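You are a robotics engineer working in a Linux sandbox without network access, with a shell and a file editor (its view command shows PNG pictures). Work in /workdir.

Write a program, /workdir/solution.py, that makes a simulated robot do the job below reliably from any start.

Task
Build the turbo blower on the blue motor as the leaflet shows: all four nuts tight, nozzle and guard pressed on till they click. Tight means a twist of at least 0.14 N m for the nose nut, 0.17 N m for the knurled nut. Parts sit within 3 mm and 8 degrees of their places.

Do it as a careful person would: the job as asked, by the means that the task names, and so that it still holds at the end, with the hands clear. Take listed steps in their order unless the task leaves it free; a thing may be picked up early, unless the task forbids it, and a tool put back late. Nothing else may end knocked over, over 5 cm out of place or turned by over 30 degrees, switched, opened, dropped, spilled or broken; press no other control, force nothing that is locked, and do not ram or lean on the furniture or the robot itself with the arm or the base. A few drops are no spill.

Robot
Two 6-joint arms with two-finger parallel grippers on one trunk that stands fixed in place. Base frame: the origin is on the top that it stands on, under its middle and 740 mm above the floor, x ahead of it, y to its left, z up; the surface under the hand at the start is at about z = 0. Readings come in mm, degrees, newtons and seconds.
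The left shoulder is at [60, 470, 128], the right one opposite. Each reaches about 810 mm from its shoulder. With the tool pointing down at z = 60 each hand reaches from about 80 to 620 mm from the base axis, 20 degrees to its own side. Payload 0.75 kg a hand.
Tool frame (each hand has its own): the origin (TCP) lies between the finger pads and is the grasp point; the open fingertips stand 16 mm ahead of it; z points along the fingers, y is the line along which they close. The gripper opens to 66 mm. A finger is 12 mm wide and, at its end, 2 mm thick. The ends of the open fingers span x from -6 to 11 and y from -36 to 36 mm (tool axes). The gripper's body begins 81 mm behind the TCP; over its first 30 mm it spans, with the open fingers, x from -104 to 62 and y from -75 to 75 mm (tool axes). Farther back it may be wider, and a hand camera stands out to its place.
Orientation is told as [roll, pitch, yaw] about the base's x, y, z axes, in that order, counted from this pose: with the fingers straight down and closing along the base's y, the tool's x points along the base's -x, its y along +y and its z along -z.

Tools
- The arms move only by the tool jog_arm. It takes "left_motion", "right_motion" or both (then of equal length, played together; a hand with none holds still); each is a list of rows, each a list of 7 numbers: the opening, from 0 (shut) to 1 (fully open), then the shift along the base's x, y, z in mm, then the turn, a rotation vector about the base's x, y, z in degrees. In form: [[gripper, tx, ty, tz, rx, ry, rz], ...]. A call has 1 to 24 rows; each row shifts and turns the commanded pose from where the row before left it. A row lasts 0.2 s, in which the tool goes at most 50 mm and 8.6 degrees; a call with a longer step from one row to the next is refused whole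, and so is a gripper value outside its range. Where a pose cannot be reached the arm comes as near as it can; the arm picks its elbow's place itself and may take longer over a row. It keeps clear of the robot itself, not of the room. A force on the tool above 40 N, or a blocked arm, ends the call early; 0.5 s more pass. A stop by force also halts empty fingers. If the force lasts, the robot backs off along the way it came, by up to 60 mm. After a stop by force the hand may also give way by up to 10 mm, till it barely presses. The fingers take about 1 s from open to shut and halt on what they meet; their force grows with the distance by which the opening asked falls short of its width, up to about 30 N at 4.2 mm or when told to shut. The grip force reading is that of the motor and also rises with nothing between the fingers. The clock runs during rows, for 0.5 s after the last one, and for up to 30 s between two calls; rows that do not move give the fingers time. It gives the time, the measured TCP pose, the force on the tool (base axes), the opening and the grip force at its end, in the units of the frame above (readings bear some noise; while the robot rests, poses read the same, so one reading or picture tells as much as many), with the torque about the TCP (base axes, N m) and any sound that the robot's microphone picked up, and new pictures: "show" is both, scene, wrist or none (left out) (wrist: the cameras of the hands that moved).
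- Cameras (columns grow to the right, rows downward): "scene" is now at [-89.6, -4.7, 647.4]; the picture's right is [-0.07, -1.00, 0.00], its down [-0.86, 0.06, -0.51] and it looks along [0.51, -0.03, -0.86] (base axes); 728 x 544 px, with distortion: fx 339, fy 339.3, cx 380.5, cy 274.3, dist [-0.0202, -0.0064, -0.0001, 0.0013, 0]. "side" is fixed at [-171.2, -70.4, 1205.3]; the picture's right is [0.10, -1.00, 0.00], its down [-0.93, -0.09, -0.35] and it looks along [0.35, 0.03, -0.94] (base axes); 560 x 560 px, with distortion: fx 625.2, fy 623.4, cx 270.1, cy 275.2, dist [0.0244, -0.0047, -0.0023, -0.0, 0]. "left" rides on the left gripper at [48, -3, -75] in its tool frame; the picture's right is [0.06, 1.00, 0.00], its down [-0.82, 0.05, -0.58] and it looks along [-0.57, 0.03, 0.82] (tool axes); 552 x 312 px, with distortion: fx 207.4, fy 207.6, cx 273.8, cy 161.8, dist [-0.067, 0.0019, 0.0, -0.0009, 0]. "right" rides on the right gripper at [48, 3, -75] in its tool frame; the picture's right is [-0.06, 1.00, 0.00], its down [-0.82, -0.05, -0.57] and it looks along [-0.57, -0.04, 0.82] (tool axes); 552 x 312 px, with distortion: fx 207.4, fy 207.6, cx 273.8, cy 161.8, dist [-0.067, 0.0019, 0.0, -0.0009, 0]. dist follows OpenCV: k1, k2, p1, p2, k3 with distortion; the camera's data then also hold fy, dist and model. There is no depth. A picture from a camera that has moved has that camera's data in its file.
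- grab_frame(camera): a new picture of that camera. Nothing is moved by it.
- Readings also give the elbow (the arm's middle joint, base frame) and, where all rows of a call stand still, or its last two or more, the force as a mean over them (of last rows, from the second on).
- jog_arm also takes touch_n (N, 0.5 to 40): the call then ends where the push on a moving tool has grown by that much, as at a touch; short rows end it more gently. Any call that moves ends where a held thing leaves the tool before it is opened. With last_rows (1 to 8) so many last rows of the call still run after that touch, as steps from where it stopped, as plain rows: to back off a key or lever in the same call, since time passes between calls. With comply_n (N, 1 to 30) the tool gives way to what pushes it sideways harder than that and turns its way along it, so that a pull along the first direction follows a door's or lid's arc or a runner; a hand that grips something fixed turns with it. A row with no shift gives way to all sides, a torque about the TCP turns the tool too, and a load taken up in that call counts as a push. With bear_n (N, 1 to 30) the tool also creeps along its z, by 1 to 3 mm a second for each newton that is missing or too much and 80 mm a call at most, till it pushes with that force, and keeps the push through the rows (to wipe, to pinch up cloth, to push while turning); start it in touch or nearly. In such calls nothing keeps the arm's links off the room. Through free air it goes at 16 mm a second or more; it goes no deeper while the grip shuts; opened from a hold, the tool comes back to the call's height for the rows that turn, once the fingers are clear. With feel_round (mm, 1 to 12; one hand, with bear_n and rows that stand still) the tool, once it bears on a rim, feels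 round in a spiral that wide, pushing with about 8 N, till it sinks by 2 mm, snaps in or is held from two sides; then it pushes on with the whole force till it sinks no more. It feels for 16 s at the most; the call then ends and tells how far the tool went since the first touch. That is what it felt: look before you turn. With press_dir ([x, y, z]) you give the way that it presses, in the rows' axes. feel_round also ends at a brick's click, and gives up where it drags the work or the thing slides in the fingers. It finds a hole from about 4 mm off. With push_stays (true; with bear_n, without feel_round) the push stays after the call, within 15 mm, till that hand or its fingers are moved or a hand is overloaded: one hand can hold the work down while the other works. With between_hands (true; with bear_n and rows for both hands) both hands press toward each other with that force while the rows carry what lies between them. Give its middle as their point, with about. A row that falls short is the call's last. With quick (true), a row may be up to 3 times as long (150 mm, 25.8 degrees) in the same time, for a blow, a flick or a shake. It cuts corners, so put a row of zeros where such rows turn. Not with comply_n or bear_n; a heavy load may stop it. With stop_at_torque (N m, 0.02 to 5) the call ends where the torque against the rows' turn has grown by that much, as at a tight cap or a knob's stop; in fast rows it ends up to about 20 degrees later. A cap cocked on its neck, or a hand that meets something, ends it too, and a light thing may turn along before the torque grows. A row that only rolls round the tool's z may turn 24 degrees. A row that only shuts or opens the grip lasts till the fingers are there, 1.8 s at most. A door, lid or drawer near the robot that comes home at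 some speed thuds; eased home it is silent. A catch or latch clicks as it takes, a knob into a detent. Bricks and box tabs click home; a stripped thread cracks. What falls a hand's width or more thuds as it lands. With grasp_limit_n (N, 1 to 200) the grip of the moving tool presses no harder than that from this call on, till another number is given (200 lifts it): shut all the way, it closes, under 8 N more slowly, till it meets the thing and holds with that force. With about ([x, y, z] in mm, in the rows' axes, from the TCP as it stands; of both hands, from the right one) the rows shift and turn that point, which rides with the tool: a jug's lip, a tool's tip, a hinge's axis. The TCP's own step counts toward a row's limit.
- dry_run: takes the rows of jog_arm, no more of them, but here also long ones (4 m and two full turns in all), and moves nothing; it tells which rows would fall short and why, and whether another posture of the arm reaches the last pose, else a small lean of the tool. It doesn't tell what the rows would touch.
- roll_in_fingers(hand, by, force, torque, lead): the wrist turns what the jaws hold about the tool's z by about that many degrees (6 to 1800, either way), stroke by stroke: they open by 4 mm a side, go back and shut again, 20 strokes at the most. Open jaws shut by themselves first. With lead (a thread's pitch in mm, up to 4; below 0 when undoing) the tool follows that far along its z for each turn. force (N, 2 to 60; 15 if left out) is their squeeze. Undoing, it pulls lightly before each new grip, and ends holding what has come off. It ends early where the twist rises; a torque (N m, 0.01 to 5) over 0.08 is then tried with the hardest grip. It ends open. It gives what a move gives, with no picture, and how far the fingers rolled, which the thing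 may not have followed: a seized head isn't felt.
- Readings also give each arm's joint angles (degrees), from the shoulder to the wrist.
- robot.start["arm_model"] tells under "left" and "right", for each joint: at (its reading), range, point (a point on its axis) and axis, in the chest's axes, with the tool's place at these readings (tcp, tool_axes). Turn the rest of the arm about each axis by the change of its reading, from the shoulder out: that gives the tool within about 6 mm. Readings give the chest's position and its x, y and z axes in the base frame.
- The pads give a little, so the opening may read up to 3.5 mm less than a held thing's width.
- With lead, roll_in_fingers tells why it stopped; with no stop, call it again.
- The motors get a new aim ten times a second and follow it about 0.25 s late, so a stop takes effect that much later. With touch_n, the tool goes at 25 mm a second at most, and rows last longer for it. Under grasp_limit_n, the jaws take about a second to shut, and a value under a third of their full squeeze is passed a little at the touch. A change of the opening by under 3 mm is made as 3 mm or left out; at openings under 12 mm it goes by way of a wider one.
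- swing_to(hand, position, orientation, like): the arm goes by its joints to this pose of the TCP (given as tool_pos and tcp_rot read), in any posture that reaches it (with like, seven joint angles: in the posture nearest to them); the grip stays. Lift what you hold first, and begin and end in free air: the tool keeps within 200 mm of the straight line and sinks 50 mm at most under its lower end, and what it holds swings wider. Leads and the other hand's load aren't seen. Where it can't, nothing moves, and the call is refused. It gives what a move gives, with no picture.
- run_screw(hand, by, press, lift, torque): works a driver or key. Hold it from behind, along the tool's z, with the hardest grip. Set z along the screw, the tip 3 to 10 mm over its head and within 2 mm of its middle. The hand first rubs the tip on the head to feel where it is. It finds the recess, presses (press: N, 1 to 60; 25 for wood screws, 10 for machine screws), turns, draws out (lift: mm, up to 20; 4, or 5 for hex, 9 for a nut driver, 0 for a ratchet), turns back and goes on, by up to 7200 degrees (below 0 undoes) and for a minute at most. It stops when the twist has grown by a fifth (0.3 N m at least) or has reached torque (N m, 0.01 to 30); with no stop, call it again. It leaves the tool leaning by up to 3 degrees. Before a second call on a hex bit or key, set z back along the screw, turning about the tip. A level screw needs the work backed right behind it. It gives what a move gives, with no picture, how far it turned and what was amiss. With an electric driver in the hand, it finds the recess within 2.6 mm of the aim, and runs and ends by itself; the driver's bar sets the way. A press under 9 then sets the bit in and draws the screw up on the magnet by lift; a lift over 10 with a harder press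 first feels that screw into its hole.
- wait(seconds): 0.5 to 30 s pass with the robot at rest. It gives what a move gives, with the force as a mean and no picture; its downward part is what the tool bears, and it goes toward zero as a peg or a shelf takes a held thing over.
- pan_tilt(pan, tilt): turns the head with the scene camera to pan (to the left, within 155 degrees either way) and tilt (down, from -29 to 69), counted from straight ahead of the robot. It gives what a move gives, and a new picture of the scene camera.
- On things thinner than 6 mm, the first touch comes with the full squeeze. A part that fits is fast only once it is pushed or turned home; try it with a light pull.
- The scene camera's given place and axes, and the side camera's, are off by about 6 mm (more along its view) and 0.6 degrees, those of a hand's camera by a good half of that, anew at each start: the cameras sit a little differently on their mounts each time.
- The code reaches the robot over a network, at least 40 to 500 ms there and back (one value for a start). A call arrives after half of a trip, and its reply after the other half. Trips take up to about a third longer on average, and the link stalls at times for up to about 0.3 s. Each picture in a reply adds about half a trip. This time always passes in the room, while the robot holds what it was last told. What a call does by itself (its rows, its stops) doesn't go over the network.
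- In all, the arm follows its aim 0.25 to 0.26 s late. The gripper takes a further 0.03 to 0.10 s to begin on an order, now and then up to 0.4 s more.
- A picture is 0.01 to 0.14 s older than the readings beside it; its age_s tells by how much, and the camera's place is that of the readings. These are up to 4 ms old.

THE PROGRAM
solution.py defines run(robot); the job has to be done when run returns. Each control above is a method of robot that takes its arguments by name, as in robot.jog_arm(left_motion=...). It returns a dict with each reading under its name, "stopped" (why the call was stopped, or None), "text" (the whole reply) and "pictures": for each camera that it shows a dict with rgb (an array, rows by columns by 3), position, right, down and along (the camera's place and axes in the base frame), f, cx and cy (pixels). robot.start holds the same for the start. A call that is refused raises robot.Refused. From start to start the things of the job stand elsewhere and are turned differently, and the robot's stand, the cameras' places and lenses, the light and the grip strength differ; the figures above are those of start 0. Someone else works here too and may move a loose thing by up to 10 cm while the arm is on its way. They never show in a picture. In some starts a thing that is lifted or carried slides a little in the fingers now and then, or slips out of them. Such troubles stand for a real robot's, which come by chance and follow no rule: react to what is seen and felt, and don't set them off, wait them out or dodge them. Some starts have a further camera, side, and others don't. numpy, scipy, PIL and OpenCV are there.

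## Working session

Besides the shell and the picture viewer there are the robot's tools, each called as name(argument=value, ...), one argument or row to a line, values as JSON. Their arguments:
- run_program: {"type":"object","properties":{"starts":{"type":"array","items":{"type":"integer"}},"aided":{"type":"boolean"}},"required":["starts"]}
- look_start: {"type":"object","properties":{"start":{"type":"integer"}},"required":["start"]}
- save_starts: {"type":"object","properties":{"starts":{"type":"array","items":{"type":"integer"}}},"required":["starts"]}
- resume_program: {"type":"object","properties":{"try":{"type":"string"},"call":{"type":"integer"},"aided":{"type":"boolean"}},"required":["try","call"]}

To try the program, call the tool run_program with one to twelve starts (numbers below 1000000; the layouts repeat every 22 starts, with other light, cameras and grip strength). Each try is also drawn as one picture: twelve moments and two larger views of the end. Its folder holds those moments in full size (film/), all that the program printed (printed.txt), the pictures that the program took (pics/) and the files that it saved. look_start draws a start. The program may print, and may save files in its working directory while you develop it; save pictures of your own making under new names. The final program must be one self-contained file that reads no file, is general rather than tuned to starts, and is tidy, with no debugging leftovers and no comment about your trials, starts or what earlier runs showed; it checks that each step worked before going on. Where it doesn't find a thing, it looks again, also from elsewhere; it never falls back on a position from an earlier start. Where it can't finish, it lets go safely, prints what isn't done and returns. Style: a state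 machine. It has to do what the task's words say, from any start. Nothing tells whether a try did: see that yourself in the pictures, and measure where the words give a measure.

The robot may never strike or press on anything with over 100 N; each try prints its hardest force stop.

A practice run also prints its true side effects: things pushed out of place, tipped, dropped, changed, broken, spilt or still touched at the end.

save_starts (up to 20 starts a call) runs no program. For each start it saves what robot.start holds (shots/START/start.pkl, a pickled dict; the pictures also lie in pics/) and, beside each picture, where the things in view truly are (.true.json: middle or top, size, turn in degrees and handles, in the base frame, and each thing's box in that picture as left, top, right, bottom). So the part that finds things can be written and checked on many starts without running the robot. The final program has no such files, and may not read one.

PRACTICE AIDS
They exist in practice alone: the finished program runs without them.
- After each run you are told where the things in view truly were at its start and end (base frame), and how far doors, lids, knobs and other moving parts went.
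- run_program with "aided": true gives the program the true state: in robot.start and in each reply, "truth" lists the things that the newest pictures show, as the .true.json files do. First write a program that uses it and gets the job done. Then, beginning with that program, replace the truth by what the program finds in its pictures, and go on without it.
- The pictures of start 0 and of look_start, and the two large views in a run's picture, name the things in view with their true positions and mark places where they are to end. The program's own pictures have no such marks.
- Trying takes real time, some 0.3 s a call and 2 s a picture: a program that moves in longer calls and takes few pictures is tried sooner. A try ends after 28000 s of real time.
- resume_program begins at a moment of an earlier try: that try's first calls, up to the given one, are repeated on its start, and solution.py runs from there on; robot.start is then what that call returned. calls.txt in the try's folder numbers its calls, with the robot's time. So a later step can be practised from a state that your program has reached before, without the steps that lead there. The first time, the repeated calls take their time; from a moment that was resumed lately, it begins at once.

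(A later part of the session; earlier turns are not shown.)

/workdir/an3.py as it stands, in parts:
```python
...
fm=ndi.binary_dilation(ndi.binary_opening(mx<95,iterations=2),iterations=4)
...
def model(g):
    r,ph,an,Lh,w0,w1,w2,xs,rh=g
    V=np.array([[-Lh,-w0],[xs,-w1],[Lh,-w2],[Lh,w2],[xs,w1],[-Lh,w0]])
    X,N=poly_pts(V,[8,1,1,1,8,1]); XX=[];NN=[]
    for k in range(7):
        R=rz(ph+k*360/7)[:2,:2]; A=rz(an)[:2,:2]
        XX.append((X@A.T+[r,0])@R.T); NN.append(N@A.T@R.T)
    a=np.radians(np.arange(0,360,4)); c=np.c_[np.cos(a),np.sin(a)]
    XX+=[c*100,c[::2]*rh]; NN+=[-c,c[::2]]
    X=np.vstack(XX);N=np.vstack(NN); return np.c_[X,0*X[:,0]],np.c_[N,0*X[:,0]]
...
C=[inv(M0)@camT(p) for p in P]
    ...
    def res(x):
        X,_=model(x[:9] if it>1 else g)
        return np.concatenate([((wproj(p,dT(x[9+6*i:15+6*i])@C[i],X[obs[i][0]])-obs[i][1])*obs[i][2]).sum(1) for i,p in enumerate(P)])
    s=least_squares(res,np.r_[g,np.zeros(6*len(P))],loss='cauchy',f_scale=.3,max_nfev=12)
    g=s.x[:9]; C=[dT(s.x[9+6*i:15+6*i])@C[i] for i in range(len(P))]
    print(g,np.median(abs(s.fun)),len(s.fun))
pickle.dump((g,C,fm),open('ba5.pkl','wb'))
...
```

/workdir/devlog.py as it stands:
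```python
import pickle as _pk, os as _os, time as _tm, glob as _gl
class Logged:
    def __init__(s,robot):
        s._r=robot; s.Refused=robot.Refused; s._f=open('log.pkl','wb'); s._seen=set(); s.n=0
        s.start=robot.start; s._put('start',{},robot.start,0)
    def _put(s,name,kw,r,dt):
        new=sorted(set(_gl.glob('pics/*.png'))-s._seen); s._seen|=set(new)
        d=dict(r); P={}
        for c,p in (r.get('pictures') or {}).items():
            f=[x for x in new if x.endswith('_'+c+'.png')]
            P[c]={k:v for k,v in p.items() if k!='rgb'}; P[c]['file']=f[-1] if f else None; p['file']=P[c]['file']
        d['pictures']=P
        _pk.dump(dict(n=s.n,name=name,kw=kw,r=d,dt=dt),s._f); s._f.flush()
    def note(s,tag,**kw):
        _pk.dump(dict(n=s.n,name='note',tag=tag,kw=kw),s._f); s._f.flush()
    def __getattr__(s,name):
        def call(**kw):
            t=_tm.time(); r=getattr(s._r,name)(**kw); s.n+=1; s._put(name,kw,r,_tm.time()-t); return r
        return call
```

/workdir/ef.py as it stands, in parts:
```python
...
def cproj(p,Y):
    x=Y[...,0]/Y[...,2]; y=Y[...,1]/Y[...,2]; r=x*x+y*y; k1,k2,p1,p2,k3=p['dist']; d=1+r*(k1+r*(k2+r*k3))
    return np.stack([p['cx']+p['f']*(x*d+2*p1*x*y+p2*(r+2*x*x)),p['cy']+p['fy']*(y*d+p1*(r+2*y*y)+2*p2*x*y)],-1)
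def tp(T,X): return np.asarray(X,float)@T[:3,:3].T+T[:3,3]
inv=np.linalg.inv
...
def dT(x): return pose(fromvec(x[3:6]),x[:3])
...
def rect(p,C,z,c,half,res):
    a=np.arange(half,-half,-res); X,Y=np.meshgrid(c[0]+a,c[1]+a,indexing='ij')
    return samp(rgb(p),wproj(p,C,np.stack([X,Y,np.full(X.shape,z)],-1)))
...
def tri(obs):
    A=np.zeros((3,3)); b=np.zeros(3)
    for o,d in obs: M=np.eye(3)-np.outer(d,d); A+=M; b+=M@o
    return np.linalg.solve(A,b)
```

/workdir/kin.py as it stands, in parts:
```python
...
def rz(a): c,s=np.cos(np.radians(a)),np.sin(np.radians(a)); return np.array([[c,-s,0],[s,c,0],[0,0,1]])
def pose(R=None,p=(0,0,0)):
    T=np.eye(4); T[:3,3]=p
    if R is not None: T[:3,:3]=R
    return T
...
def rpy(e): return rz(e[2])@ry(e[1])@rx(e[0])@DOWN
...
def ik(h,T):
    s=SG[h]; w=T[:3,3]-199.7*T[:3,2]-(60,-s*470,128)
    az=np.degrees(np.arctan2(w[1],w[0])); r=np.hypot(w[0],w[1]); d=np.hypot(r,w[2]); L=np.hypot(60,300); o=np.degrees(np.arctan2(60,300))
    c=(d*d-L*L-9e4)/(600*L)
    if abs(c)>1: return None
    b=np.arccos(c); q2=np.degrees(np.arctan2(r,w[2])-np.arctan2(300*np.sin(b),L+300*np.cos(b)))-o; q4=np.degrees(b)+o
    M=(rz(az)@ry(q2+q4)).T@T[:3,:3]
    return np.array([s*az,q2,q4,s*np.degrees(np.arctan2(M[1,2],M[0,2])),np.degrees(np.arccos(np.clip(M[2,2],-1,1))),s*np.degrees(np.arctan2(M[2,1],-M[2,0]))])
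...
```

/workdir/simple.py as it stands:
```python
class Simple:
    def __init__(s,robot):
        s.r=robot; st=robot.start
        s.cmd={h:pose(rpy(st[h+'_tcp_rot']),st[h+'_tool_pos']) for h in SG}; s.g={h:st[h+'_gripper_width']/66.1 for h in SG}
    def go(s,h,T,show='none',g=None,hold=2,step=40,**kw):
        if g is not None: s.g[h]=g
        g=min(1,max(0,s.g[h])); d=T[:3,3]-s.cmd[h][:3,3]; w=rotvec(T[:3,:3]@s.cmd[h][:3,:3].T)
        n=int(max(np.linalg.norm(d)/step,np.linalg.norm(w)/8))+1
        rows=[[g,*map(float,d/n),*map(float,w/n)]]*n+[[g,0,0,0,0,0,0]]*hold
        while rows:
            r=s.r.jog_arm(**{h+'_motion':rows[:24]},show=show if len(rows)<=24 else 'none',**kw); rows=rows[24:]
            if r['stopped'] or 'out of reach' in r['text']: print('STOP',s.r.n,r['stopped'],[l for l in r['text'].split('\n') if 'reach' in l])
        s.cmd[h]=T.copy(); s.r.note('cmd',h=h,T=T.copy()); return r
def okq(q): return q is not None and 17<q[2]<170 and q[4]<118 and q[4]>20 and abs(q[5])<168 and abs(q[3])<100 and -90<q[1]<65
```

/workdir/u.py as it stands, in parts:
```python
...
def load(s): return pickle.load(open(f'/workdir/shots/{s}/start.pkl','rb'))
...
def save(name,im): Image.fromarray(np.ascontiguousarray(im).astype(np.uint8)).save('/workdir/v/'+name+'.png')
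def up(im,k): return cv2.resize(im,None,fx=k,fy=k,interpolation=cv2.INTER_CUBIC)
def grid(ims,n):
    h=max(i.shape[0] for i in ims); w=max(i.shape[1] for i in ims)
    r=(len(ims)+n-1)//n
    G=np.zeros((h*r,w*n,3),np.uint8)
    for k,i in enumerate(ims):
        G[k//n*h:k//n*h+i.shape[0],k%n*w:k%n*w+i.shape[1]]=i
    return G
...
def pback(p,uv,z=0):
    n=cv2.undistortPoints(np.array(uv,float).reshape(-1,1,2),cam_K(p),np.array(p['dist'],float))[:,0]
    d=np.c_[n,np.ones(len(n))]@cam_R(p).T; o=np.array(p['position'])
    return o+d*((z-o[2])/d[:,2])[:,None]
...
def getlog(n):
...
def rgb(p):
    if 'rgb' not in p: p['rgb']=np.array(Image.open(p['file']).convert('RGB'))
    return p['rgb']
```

View /workdir/v/a.png

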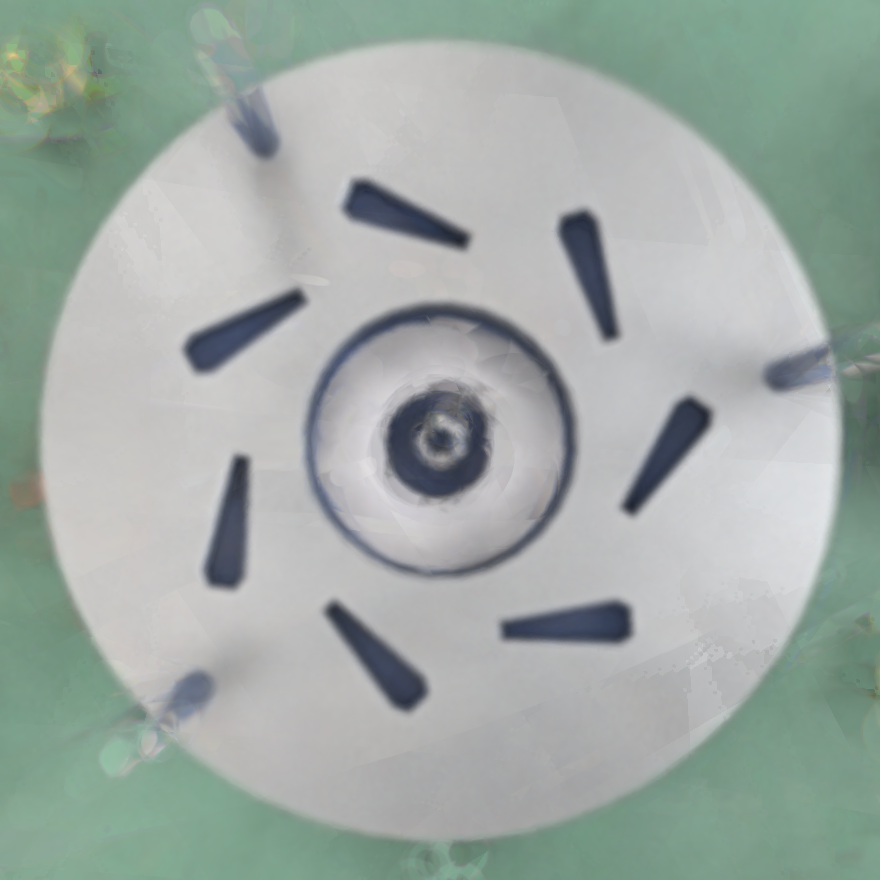

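```bash
cd /workdir; cat >> ef.py <<'E'
def gn(res,x,scale=.4,iters=4,eps=1e-3):
    x=np.array(x,float)
    for _ in range(iters):
        r=res(x); J=np.array([(res(x+eps*e)-r)/eps for e in np.eye(len(x))]).T
        w=1/(1+(r/scale)**2); x=x-np.linalg.solve(J.T@(J*w[:,None])+1e-4*np.eye(len(x)),J.T@(w*r))
    return x,res(x)
E
python3 - <<'E'
s=open('an3.py').read()
s=s.replace("r,ph,an,Lh,w0,w1,w2,xs,rh=g","r,ph,an,Lh,w0,w1,w2,xs,rh=g; ph=11")
s=s.replace("""    s=least_squares(res,np.r_[g,np.zeros(6*len(P))],loss='cauchy',f_scale=.3,max_nfev=12)
    g=s.x[:9]; C=[dT(s.x[9+6*i:15+6*i])@C[i] for i in range(len(P))]
    print(g,np.median(abs(s.fun)),len(s.fun))""","""    x,r=gn(res,np.r_[g,np.zeros(6*len(P))],scale=max(.3,R-2.5))
    g=x[:9]; C=[dT(x[9+6*i:15+6*i])@C[i] for i in range(len(P))]
    print(g,np.median(abs(r)),len(r))""")
s=s[:s.index('acc=[]')]+'''
Y={}
for name,X0 in dict(nut1=(262,-202,18),nut2=(223,-298,18),bear=(425,78,22),sleeve=(196,-67,15)).items():
    obs=[]
    for i,p in enumerate(P):
        c=np.array(X0)-(320,-52,64); d=tp(inv(C[i]),c); uv=cproj(p,d)
        if d[2]<0 or not(12<uv[0]<540 and 12<uv[1]<300) or fm[int(uv[1]),int(uv[0])]: continue
        im=rect(p,C[i],c[2],c[:2],20,.25).astype(float)[...,0]
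        a=np.arange(-60,61)*.25; rr=np.hypot(*np.meshgrid(a,a)); ro,ri={'n':(12,4.5),'b':(13,6.5),'s':(8,4)}[name[0]]
        K=np.where(rr<ri,-1.5,np.where(rr<ro,1,np.where(rr<ro+2,-1,0))).astype(np.float32)
        sc=cv2.filter2D(im.astype(np.float32),-1,K-K.mean()*0); j=np.unravel_index(sc.argmax(),sc.shape)
        if sc.max()<3e5*(ro/12)**2 or min(j)<30 or max(j)>130: continue
        X=c+[20-j[0]*.25,20-j[1]*.25,0]; d=X-C[i][:3,3]; obs.append((C[i][:3,3],d/np.linalg.norm(d)))
    if len(obs)>1:
        X=tri(obs); print(name,len(obs),X,np.array([np.linalg.norm(np.cross(X-o,d)) for o,d in obs])); Y[name]=(X0,X)
A=np.array([v[0] for v in Y.values()],float); B=np.array([v[1] for v in Y.values()])
x,r=gn(lambda x:(x[4]*B@rz(x[3]).T+x[:3]-A).ravel(),[320,-52,64,0,1],scale=3); print(x,x[4]*100,r)
'''
open('an3.py','w').write(s)
E
time python3 an3.py
```

```text
[56.  11.  61.  16.5  2.   5.   3.  13.  34. ] 0.19654727987792614 3720
[56.  11.  61.  16.5  2.   5.   3.  13.  34. ] 0.18408786307023742 3751
[55.95 11.   60.25 16.47  1.99  6.55 -4.89 25.2  34.32] 0.14281077566883923 3732
[ 56.66  11.    57.56  16.23   2.13   1.23 -55.87 -21.22  34.32] 0.19321137352862183 3195
[ 56.51  11.    83.78  27.9    0.47   6.79 -50.12 -28.68  34.32] 0.16528793350351623 1777
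[ 57.36  11.    86.33  25.8  -15.07   2.21 -48.8  -30.2   34.36] 0.127179888490279 1628
[ 59.44  11.    92.18  29.83   8.68 -19.12 -35.7  -20.05  34.35] 0.1288757654796031 1785
[ 63.07  11.   119.81  32.38  -6.49 -15.23 -36.05 -20.91  34.35] 0.3078690952232226 1600
0 [321.5  -50.57  64.43] base [  0.02   0.11 -10.22] tool [-0.14 -0.14 10.22] [58.6, 27.6, 0.0, 57.4, 1.0, 95.3, -0.9]
1 [341.64 -52.27  68.2 ] base [ -0.11  -1.27 -10.53] tool [ 5.24 -0.72  9.2 ] [58.3, -1.5, 0.0, 105.9, 2.2, 52.4, -2.9]
2 [323.24 -57.1   64.97] base [  0.38   0.16 -15.92] tool [-0.27  0.04 15.92] [59.4, 26.7, 0.0, 58.9, -0.1, 93.9, 59.0]
3 [321.43 -53.98  62.86] base [ 0.74  0.24 -5.89] tool [-2.2   0.21  5.52] [54.5, 35.4, 0.0, 43.5, 12.7, 109.0, 57.9]
4 [324.59 -32.87  53.76] base [  0.32   0.11 -26.27] tool [-0.37 -0.07 26.27] [54.4, 37.8, 0.0, 35.9, 0.4, 106.1, 54.4]
5 [312.36 -11.45  57.09] base [ 5.73 -0.45  7.31] tool [-8.27 -0.67 -4.21] [77.1, 16.0, 0.0, 83.4, -25.1, 77.2, 81.3]
6 [322.83 -53.62  72.52] base [0.65 0.21 7.09] tool [-0.37  0.7  -7.08] [59.7, 27.1, 0.0, 58.2, -0.9, 94.6, 109.4]
7 [318.99 -56.29  64.34] base [  1.18  -0.32 -14.75] tool [-4.46  1.08 14.07] [53.8, 25.9, 0.0, 62.4, 13.7, 89.7, 104.4]
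8 [321.52 -49.77  67.98] base [ 1.68 -0.4   7.05] tool [ 1.6   0.82 -7.04] [50.9, 24.8, 0.0, 64.5, 23.7, 87.7, 101.4]
9 [326.42 -50.36  64.07] base [ 0.7  -0.16 -5.18] tool [-0.51  0.46  5.18] [53.6, 24.8, 0.0, 59.1, -0.6, 96.6, 103.7]
10 [317.03 -55.26  72.62] base [ -0.05  -0.52 -34.57] tool [ 0.48 -0.72 34.56] [58.7, 28.6, 0.0, 55.6, 0.9, 97.4, -60.9]
11 [316.48 -55.9   69.05] base [ -0.24  -0.01 -26.38] tool [-6.76 -0.63 25.49] [63.6, 37.6, 0.0, 39.5, -12.0, 112.3, -60.0]
12 [293.61 -61.59  69.69] base [  0.49  -0.15 -26.23] tool [ 0.19 -1.27 26.2 ] [63.6, 39.0, 0.0, 33.5, 0.8, 109.4, -55.9]
13 [326.01 -34.71  69.93] base [  0.46  -1.17 -10.12] tool [ 5.35 -0.43  8.68] [41.4, 18.7, 0.0, 79.6, 25.1, 81.1, -82.4]
14 [315.34 -54.4   65.1 ] base [  0.77  -0.76 -12.35] tool [ 0.99  0.37 12.36] [59.2, 28.9, 0.0, 55.4, -0.1, 97.8, -120.5]
15 [318.91 -54.06  65.31] base [ 0.46 -0.75  0.37] tool [ 0.53  0.77 -0.21] [64.5, 25.3, 0.0, 63.5, -13.3, 88.7, -115.9]
16 [318.74 -52.81  62.57] base [  0.18  -0.6  -10.98] tool [-4.13 -0.07 10.19] [67.0, 23.1, 0.0, 67.1, -22.7, 84.2, -112.0]
17 [315.63 -62.98  62.9 ] base [ 0.97  0.35 -8.25] tool [ 1.1  -0.61  8.22] [64.5, 23.2, 0.0, 60.5, 0.0, 98.3, -115.6]Traceback (most recent call last):
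  File "/workdir/an3.py", line 70, in <module>
    x,r=gn(lambda x:(x[4]*B@rz(x[3]).T+x[:3]-A).ravel(),[320,-52,64,0,1],scale=3); print(x,x[4]*100,r)
        ~~^^^^^^^^^^^^^^^^^^^^^^^^^^^^^^^^^^^^^^^^^^^^^^^^^^^^^^^^^^^^^^^^^^^^^^^
  File "/workdir/ef.py", line 39, in gn
    r=res(x); J=np.array([(res(x+eps*e)-r)/eps for e in np.eye(len(x))]).T
  File "/workdir/an3.py", line 70, in <lambda>
    x,r=gn(lambda x:(x[4]*B@rz(x[3]).T+x[:3]-A).ravel(),[320,-52,64,0,1],scale=3); print(x,x[4]*100,r)
                     ~~~~~~^~~~~~~~~~~
ValueError: matmul: Input operand 1 has a mismatch in its core dimension 0, with gufunc signature (n?,k),(k,m?)->(n?,m?) (size 3 is different from 0)

real	0m7.119s
user	0m10.417s
sys	0m0.127s
```

```bash
cd /workdir; sed -i 's/rh=g; ph=11/rh=g; ph=11; xs=13; w2=3.2/' an3.py; python3 an3.py
```

```text
[56.  11.  61.  16.5  2.   5.   3.  13.  34. ] 0.1953103943662569 3720
[56.  11.  61.  16.5  2.   5.   3.  13.  34. ] 0.18658330122020478 3749
[56.02 11.   60.02 16.48  1.99  5.31  3.   13.   34.32] 0.14484431765750427 3729
[56.03 11.   60.01 16.47  1.99  5.31  3.   13.   34.32] 0.14775976413639802 3725
[56.04 11.   60.01 16.47  2.    5.31  3.   13.   34.3 ] 0.14198097215045521 3705
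[56.04 11.   60.01 16.48  1.99  5.31  3.   13.   34.3 ] 0.14123813274979385 3706
[56.04 11.   60.03 16.48  1.99  5.31  3.   13.   34.3 ] 0.1402306740264121 3704
[56.04 11.   60.02 16.47  2.    5.31  3.   13.   34.3 ] 0.13903003387259993 3704
0 [322.86 -48.09  64.83] base [ 0.25 -0.38  0.01] tool [ 0.2  -0.41 -0.02] [58.6, 27.6, 0.0, 57.4, 1.0, 95.3, -0.9]
1 [330.17 -41.42  68.38] base [ 0.03 -1.18 -0.11] tool [ 0.97 -0.6  -0.31] [58.3, -1.5, 0.0, 105.9, 2.2, 52.4, -2.9]
2 [327.03 -52.77  64.88] base [ 0.38 -0.43  0.03] tool [-0.37 -0.43 -0.03] [59.4, 26.7, 0.0, 58.9, -0.1, 93.9, 59.0]
3 [323.44 -52.65  63.16] base [ 0.78 -0.21 -0.2 ] tool [-0.81 -0.21 -0.01] [54.5, 35.4, 0.0, 43.5, 12.7, 109.0, 57.9]
4 [323.29 -50.43  62.53] base [ 0.38 -0.37  0.04] tool [-0.38 -0.37 -0.05] [54.4, 37.8, 0.0, 35.9, 0.4, 106.1, 54.4]
5 [296.53 -50.55  62.79] base [-2.29  1.04  0.54] tool [ 1.84  1.04 -1.47] [77.1, 16.0, 0.0, 83.4, -25.1, 77.2, 81.3]
6 [325.3  -57.55  64.6 ] base [ 0.46 -0.22  0.05] tool [-0.47  0.2  -0.04] [59.7, 27.1, 0.0, 58.2, -0.9, 94.6, 109.4]
7 [322.53 -55.49  64.14] base [ 0.84 -0.56 -0.22] tool [-1.    0.29 -0.02] [53.8, 25.9, 0.0, 62.4, 13.7, 89.7, 104.4]
8 [321.86 -54.3   63.04] base [ 0.96 -0.99 -0.37] tool [-1.41  0.12 -0.22] [50.9, 24.8, 0.0, 64.5, 23.7, 87.7, 101.4]
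9 [323.5  -52.69  63.69] base [ 0.55 -0.28  0.13] tool [-0.57  0.25 -0.13] [53.6, 24.8, 0.0, 59.1, -0.6, 96.6, 103.7]
10 [317.54 -48.67  64.86] base [ 0.38 -0.52  0.04] tool [ 0.65 -0.07 -0.04] [58.7, 28.6, 0.0, 55.6, 0.9, 97.4, -60.9]
11 [318.9  -51.41  63.05] base [ 0.12 -0.12  0.08] tool [ 0.18 -0.04 -0.04] [63.6, 37.6, 0.0, 39.5, -12.0, 112.3, -60.0]
12 [316.93 -52.89  63.33] base [ 0.51 -0.05 -0.01] tool [ 0.29 -0.42 -0.  ] [63.6, 39.0, 0.0, 33.5, 0.8, 109.4, -55.9]
13 [314.16 -38.89  70.14] base [ 0.69 -1.21 -0.29] tool [ 1.38  0.01 -0.32] [41.4, 18.7, 0.0, 79.6, 25.1, 81.1, -82.4]
14 [315.25 -53.68  65.12] base [ 0.69 -0.44 -0.03] tool [0.69 0.43 0.03] [59.2, 28.9, 0.0, 55.4, -0.1, 97.8, -120.5]
15 [317.66 -54.68  64.43] base [ 0.29 -0.38  0.1 ] tool [ 0.3   0.38 -0.01] [64.5, 25.3, 0.0, 63.5, -13.3, 88.7, -115.9]
16 [318.95 -54.22  62.68] base [-0.02 -0.24  0.13] tool [ 0.03  0.25 -0.11] [67.0, 23.1, 0.0, 67.1, -22.7, 84.2, -112.0]
17 [316.81 -55.68  63.06] base [ 0.75  0.42 -0.18] tool [ 0.75 -0.43  0.15] [64.5, 23.2, 0.0, 60.5, 0.0, 98.3, -115.6]
nut1 5 [ -67.72 -161.48  -70.58] [0.35 0.49 0.25 0.46 0.91]
nut2 4 [-115.13 -266.54  -73.53] [0.82 0.6  0.39 0.88]
bear 6 [117.83 133.87 -68.31] [0.32 0.12 0.2  0.29 0.49 0.34]
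[320.27 -49.48  84.77   1.95   0.92] 92.31324241508935 [ 0.86  1.42  1.62 -0.59 -1.   -1.1  -0.23 -0.27 -0.29]
```

```bash
cd /workdir; python3 -c "
from ef import *
p=load(0)['pictures']['scene']
print(pback(p,[[574,277]],20),pback(p,[[531,194]],8))
"
cat > exp.py <<'E'
def run(robot):
    robot=Logged(robot); S=Simple(robot)
    S.go('left',pose(rpy([0,0,0]),[300,400,250]))
    h='right'
    S.go(h,pose(rpy([0,0,0]),[300,-250,250]))
    for g in (1,.75,.5,.25,.1,0,1):
        S.go(h,S.cmd[h],g=g,hold=6,show='wrist')
    robot.note('motor')
    C=np.array([320,-50,85.])
    for yaw,pitch,dx,dz in ((60,20,-10,150),(60,-30,-90,110),(60,-45,-90,70),(100,-45,-90,70),(20,-45,-90,70),(20,-10,-30,170),(90,-10,-30,200),(90,0,-30,130),(60,-55,-40,100)):
        T=pose(rpy([0,pitch,yaw]),C+[0,0,dz]+rz(yaw)@[dx,0,0])
        if okq(ik(h,T)): S.go(h,T,show='wrist')
        else: print('skip',yaw,pitch)
    def views(h,name,c,top,yaws,back=0):
        robot.note('part',name=name)
        c=np.array([*c,top],float)
        for yaw in yaws:
            S.go(h,pose(rpy([0,0,yaw]),c+[0,0,110]))
            for pitch,d in ((0,30),(30,25),(-40,15)):
                R=rpy([0,pitch,yaw]); T=pose(R,c-R[:,2]*(d+back)+R[:,0]*(d+back)*.5+[0,0,18 if pitch<0 else 0])
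                if okq(ik(h,T)): S.go(h,T,show='wrist')
                else: print('skip',name,yaw,pitch)
        S.go(h,pose(rpy([0,0,yaw]),c+[0,0,110])); S.go(h,pose(rpy([0,0,yaw]),[c[0],c[1],220]))
    S.go(h,pose(rpy([0,0,30]),[280,-250,250]))
    views(h,'nut',(223,-298),18,(0,90))
    views(h,'casing',(380,-275),70,(0,60,120),40)
    views(h,'guard',(490,-425),15,(0,60))
    views(h,'nozzle',(258,-445),35,(0,80))
    views(h,'sleeve',(196,-67),15,(60,))
    S.go(h,pose(rpy([0,0,0]),[300,-400,250]))
    h='left'
    S.go(h,pose(rpy([0,0,0]),[300,300,220]))
    for g in (1,.75,.5,.25,.1,0,1):
        S.go(h,S.cmd[h],g=g,hold=6,show='wrist')
    views(h,'collar',(321,387),16,(0,-60))
    views(h,'vane',(317,266),24,(25,-65,-20))
    views(h,'impeller',(230,233),45,(0,-60))
    views(h,'nose',(131,197),20,(0,-90))
    S.go(h,pose(rpy([0,0,-40]),[350,200,220]))
    views(h,'bearing',(425,78),22,(-40,))
E
cat kin.py devlog.py simple.py exp.py > solution.py
```

```text
[[ 249.22 -444.87   20.  ]] [[ 504.52 -430.92    8.  ]]
```

run_program(
  starts=[0],
  aided=true,
)

```text
start 0: the program ran to its end; ended at 279 s after 119 calls; force stops 1, the hardest at 46 N; side effects: none; picture: runs/006_start0/film.png
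truly, at the start (base frame, mm): foil bearing middle [425.0, 78.0, 11.0], turned -8.0 degrees; thrust collar middle [321.0, 387.0, 8.0], turned 58.0 degrees; small impeller middle [230.0, 233.0, 23.0], turned 158.0 degrees; spacer sleeve middle [196.0, -67.0, 8.0], turned -18.0 degrees; diffuser vane middle [303.0, 62.0, 12.0], turned 120.0 degrees; diffuser vane middle [298.0, 180.0, 12.0], turned 89.0 degrees; diffuser vane middle [221.0, 117.0, 12.0], turned 32.0 degrees; diffuser vane middle [358.0, 457.0, 12.0], turned 52.0 degrees; diffuser vane middle [317.0, 266.0, 12.0], turned 115.0 degrees; diffuser vane middle [288.0, 119.0, 12.0], turned 63.0 degrees; diffuser vane middle [429.0, 279.0, 12.0], turned -137.0 degrees; scroll casing middle [380.0, -275.0, 35.0], turned 177.0 degrees; nose nut middle [131.0, 197.0, 10.0], turned -84.0 degrees; knurled nut middle [223.0, -298.0, 9.0], turned -41.0 degrees; knurled nut middle [262.0, -202.0, 9.0], turned -178.0 degrees; knurled nut middle [108.0, -344.0, 9.0], turned 106.0 degrees
truly, at the end (base frame, mm): foil bearing middle [425.0, 78.0, 11.0], turned -8.0 degrees; thrust collar middle [321.0, 387.0, 8.0], turned 58.0 degrees; small impeller middle [230.0, 233.0, 23.0], turned 158.0 degrees; spacer sleeve middle [196.0, -67.0, 8.0], turned -18.0 degrees; diffuser vane middle [303.0, 62.0, 12.0], turned 120.0 degrees; diffuser vane middle [298.0, 180.0, 12.0], turned 89.0 degrees; diffuser vane middle [221.0, 117.0, 12.0], turned 32.0 degrees; diffuser vane middle [358.0, 457.0, 12.0], turned 52.0 degrees; diffuser vane middle [317.0, 266.0, 12.0], turned 115.0 degrees; diffuser vane middle [288.0, 119.0, 12.0], turned 63.0 degrees; diffuser vane middle [429.0, 279.0, 12.0], turned -137.0 degrees;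 scroll casing middle [380.0, -275.0, 35.0], turned 177.0 degrees; nose nut middle [131.0, 197.0, 10.0], turned -84.0 degrees; knurled nut middle [223.0, -298.0, 9.0], turned -41.0 degrees; knurled nut middle [262.0, -202.0, 9.0], turned -178.0 degrees; knurled nut middle [108.0, -344.0, 9.0], turned 106.0 degrees
skip 60 20
skip 60 -45
skip 60 -55
skip guard 0 -40
skip nozzle 0 -40
STOP 61 stopped in row 4 (right hand): the force on the tool passed its limit at 46 N (the readings are from after the stop); the commanded pose is now the measured one []
skip sleeve 60 -40
skip impeller -60 -40
skip nose -90 -40
skip bearing -40 30
skip bearing -40 -40
STOP 119 None ['left hand out of reach, approached as far as the arm can: row 3 (row 3: the arm is stretched; short by 7.0 mm and 0.0 degrees)']
```

```bash
cd /workdir; cat >> ef.py <<'E'
def groups(n):
    G={'open':[]}; cur='open'
    for e in getlog(n)[1:]:
        if e['name']=='note':
            if e['tag'] in('motor','part'): cur=e['kw'].get('name','motor'); G[cur]=[]
        else:
            for c,p in e['r']['pictures'].items(): p['r']=e['r']; p['h']=c; p['n']=e['n']; G[cur].append(p)
    return G
def readT(p): return pose(rpy(p['r'][p['h']+'_tcp_rot']),p['r'][p['h']+'_tool_pos'])
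E
python3 -c "
from ef import *
G=groups(6); print({k:len(v) for k,v in G.items()})
save('a',grid([rgb(p) for p in G['open'][:6]+G['motor']],3))
save('b',grid([up(rgb(p)[:230,120:430],2) for p in G['casing']],3))
print([p['r']['right_gripper_width'] for p in G['open']])
"
```

```text
{'open': 7, 'motor': 6, 'nut': 6, 'casing': 9, 'guard': 5, 'nozzle': 5, 'sleeve': 9, 'collar': 6, 'vane': 9, 'impeller': 5, 'nose': 5, 'bearing': 1}
[66.1, 50.0, 32.9, 16.1, 5.9, 0.0, 66.1]
```

View /workdir/v/a.png

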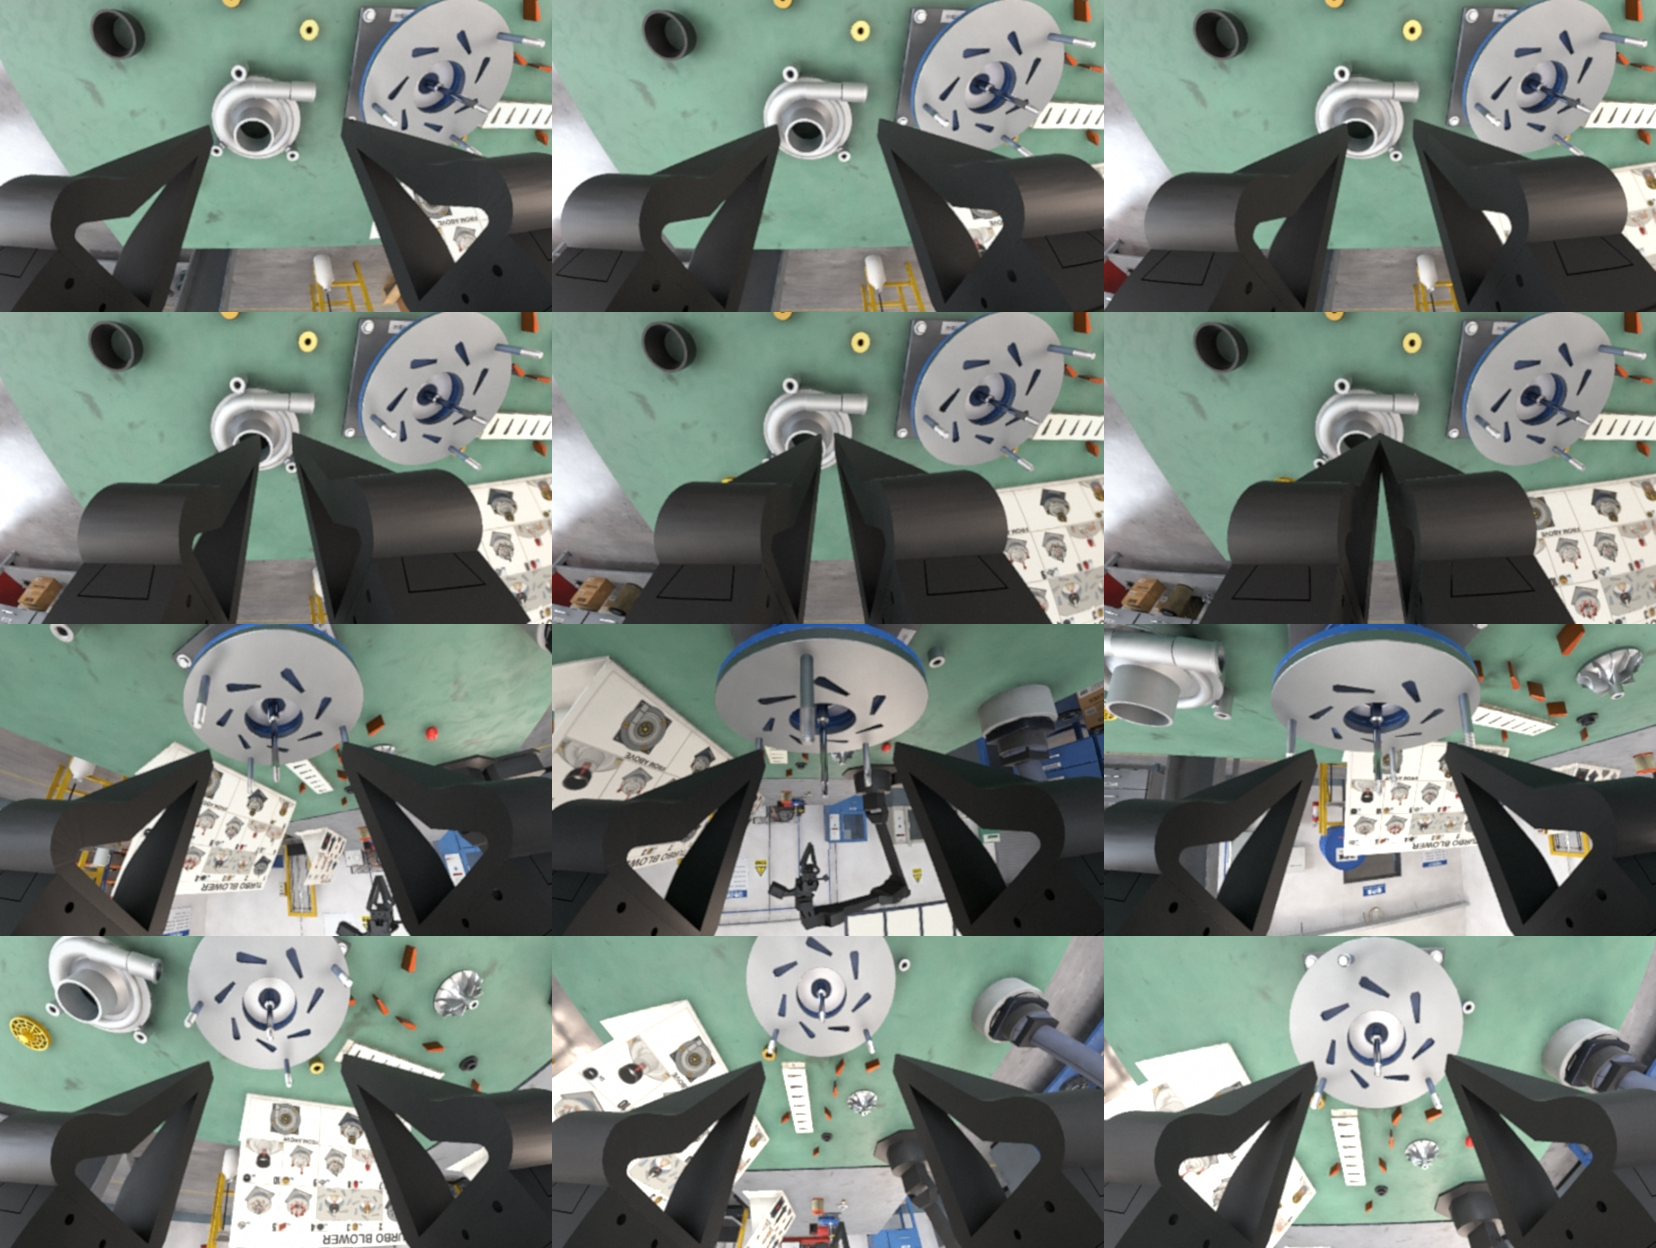

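View /workdir/v/b.png

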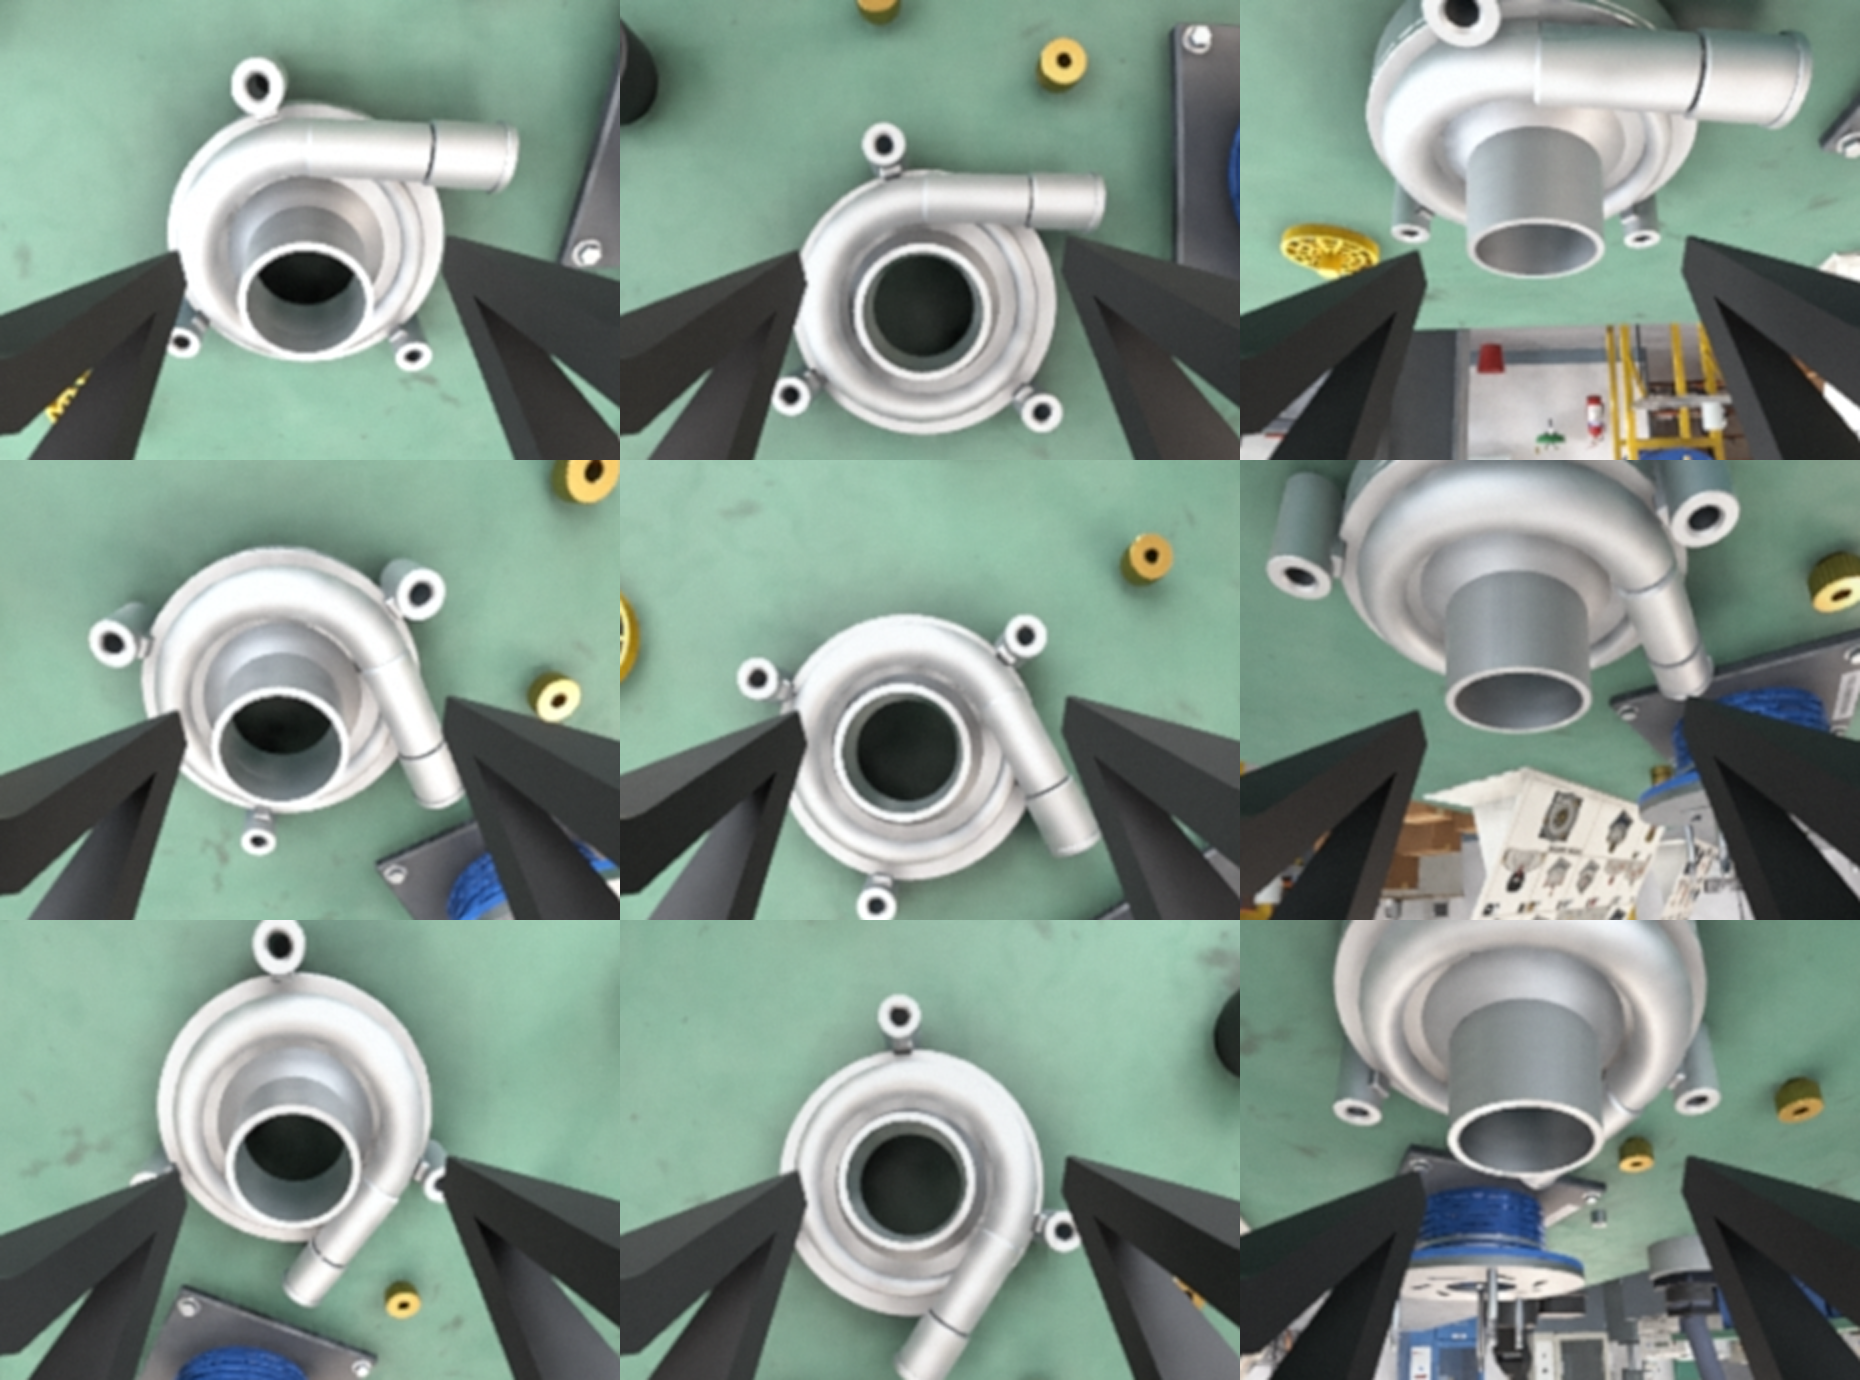

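```bash
cd /workdir; python3 -c "
from ef import *
G=groups(6)
c=lambda p: up(rgb(p)[20:160,190:365],2.5)[::-1,::-1]
save('a',grid([c(p) for p in G['guard']+G['nozzle']+G['nut'][:3]+G['sleeve'][:2]+G['collar'][:3]+G['bearing']],5))
save('b',grid([c(p) for p in G['vane']+G['bearing']+G['impeller']+G['nose']],5))
"
```

```text
(no output)
```

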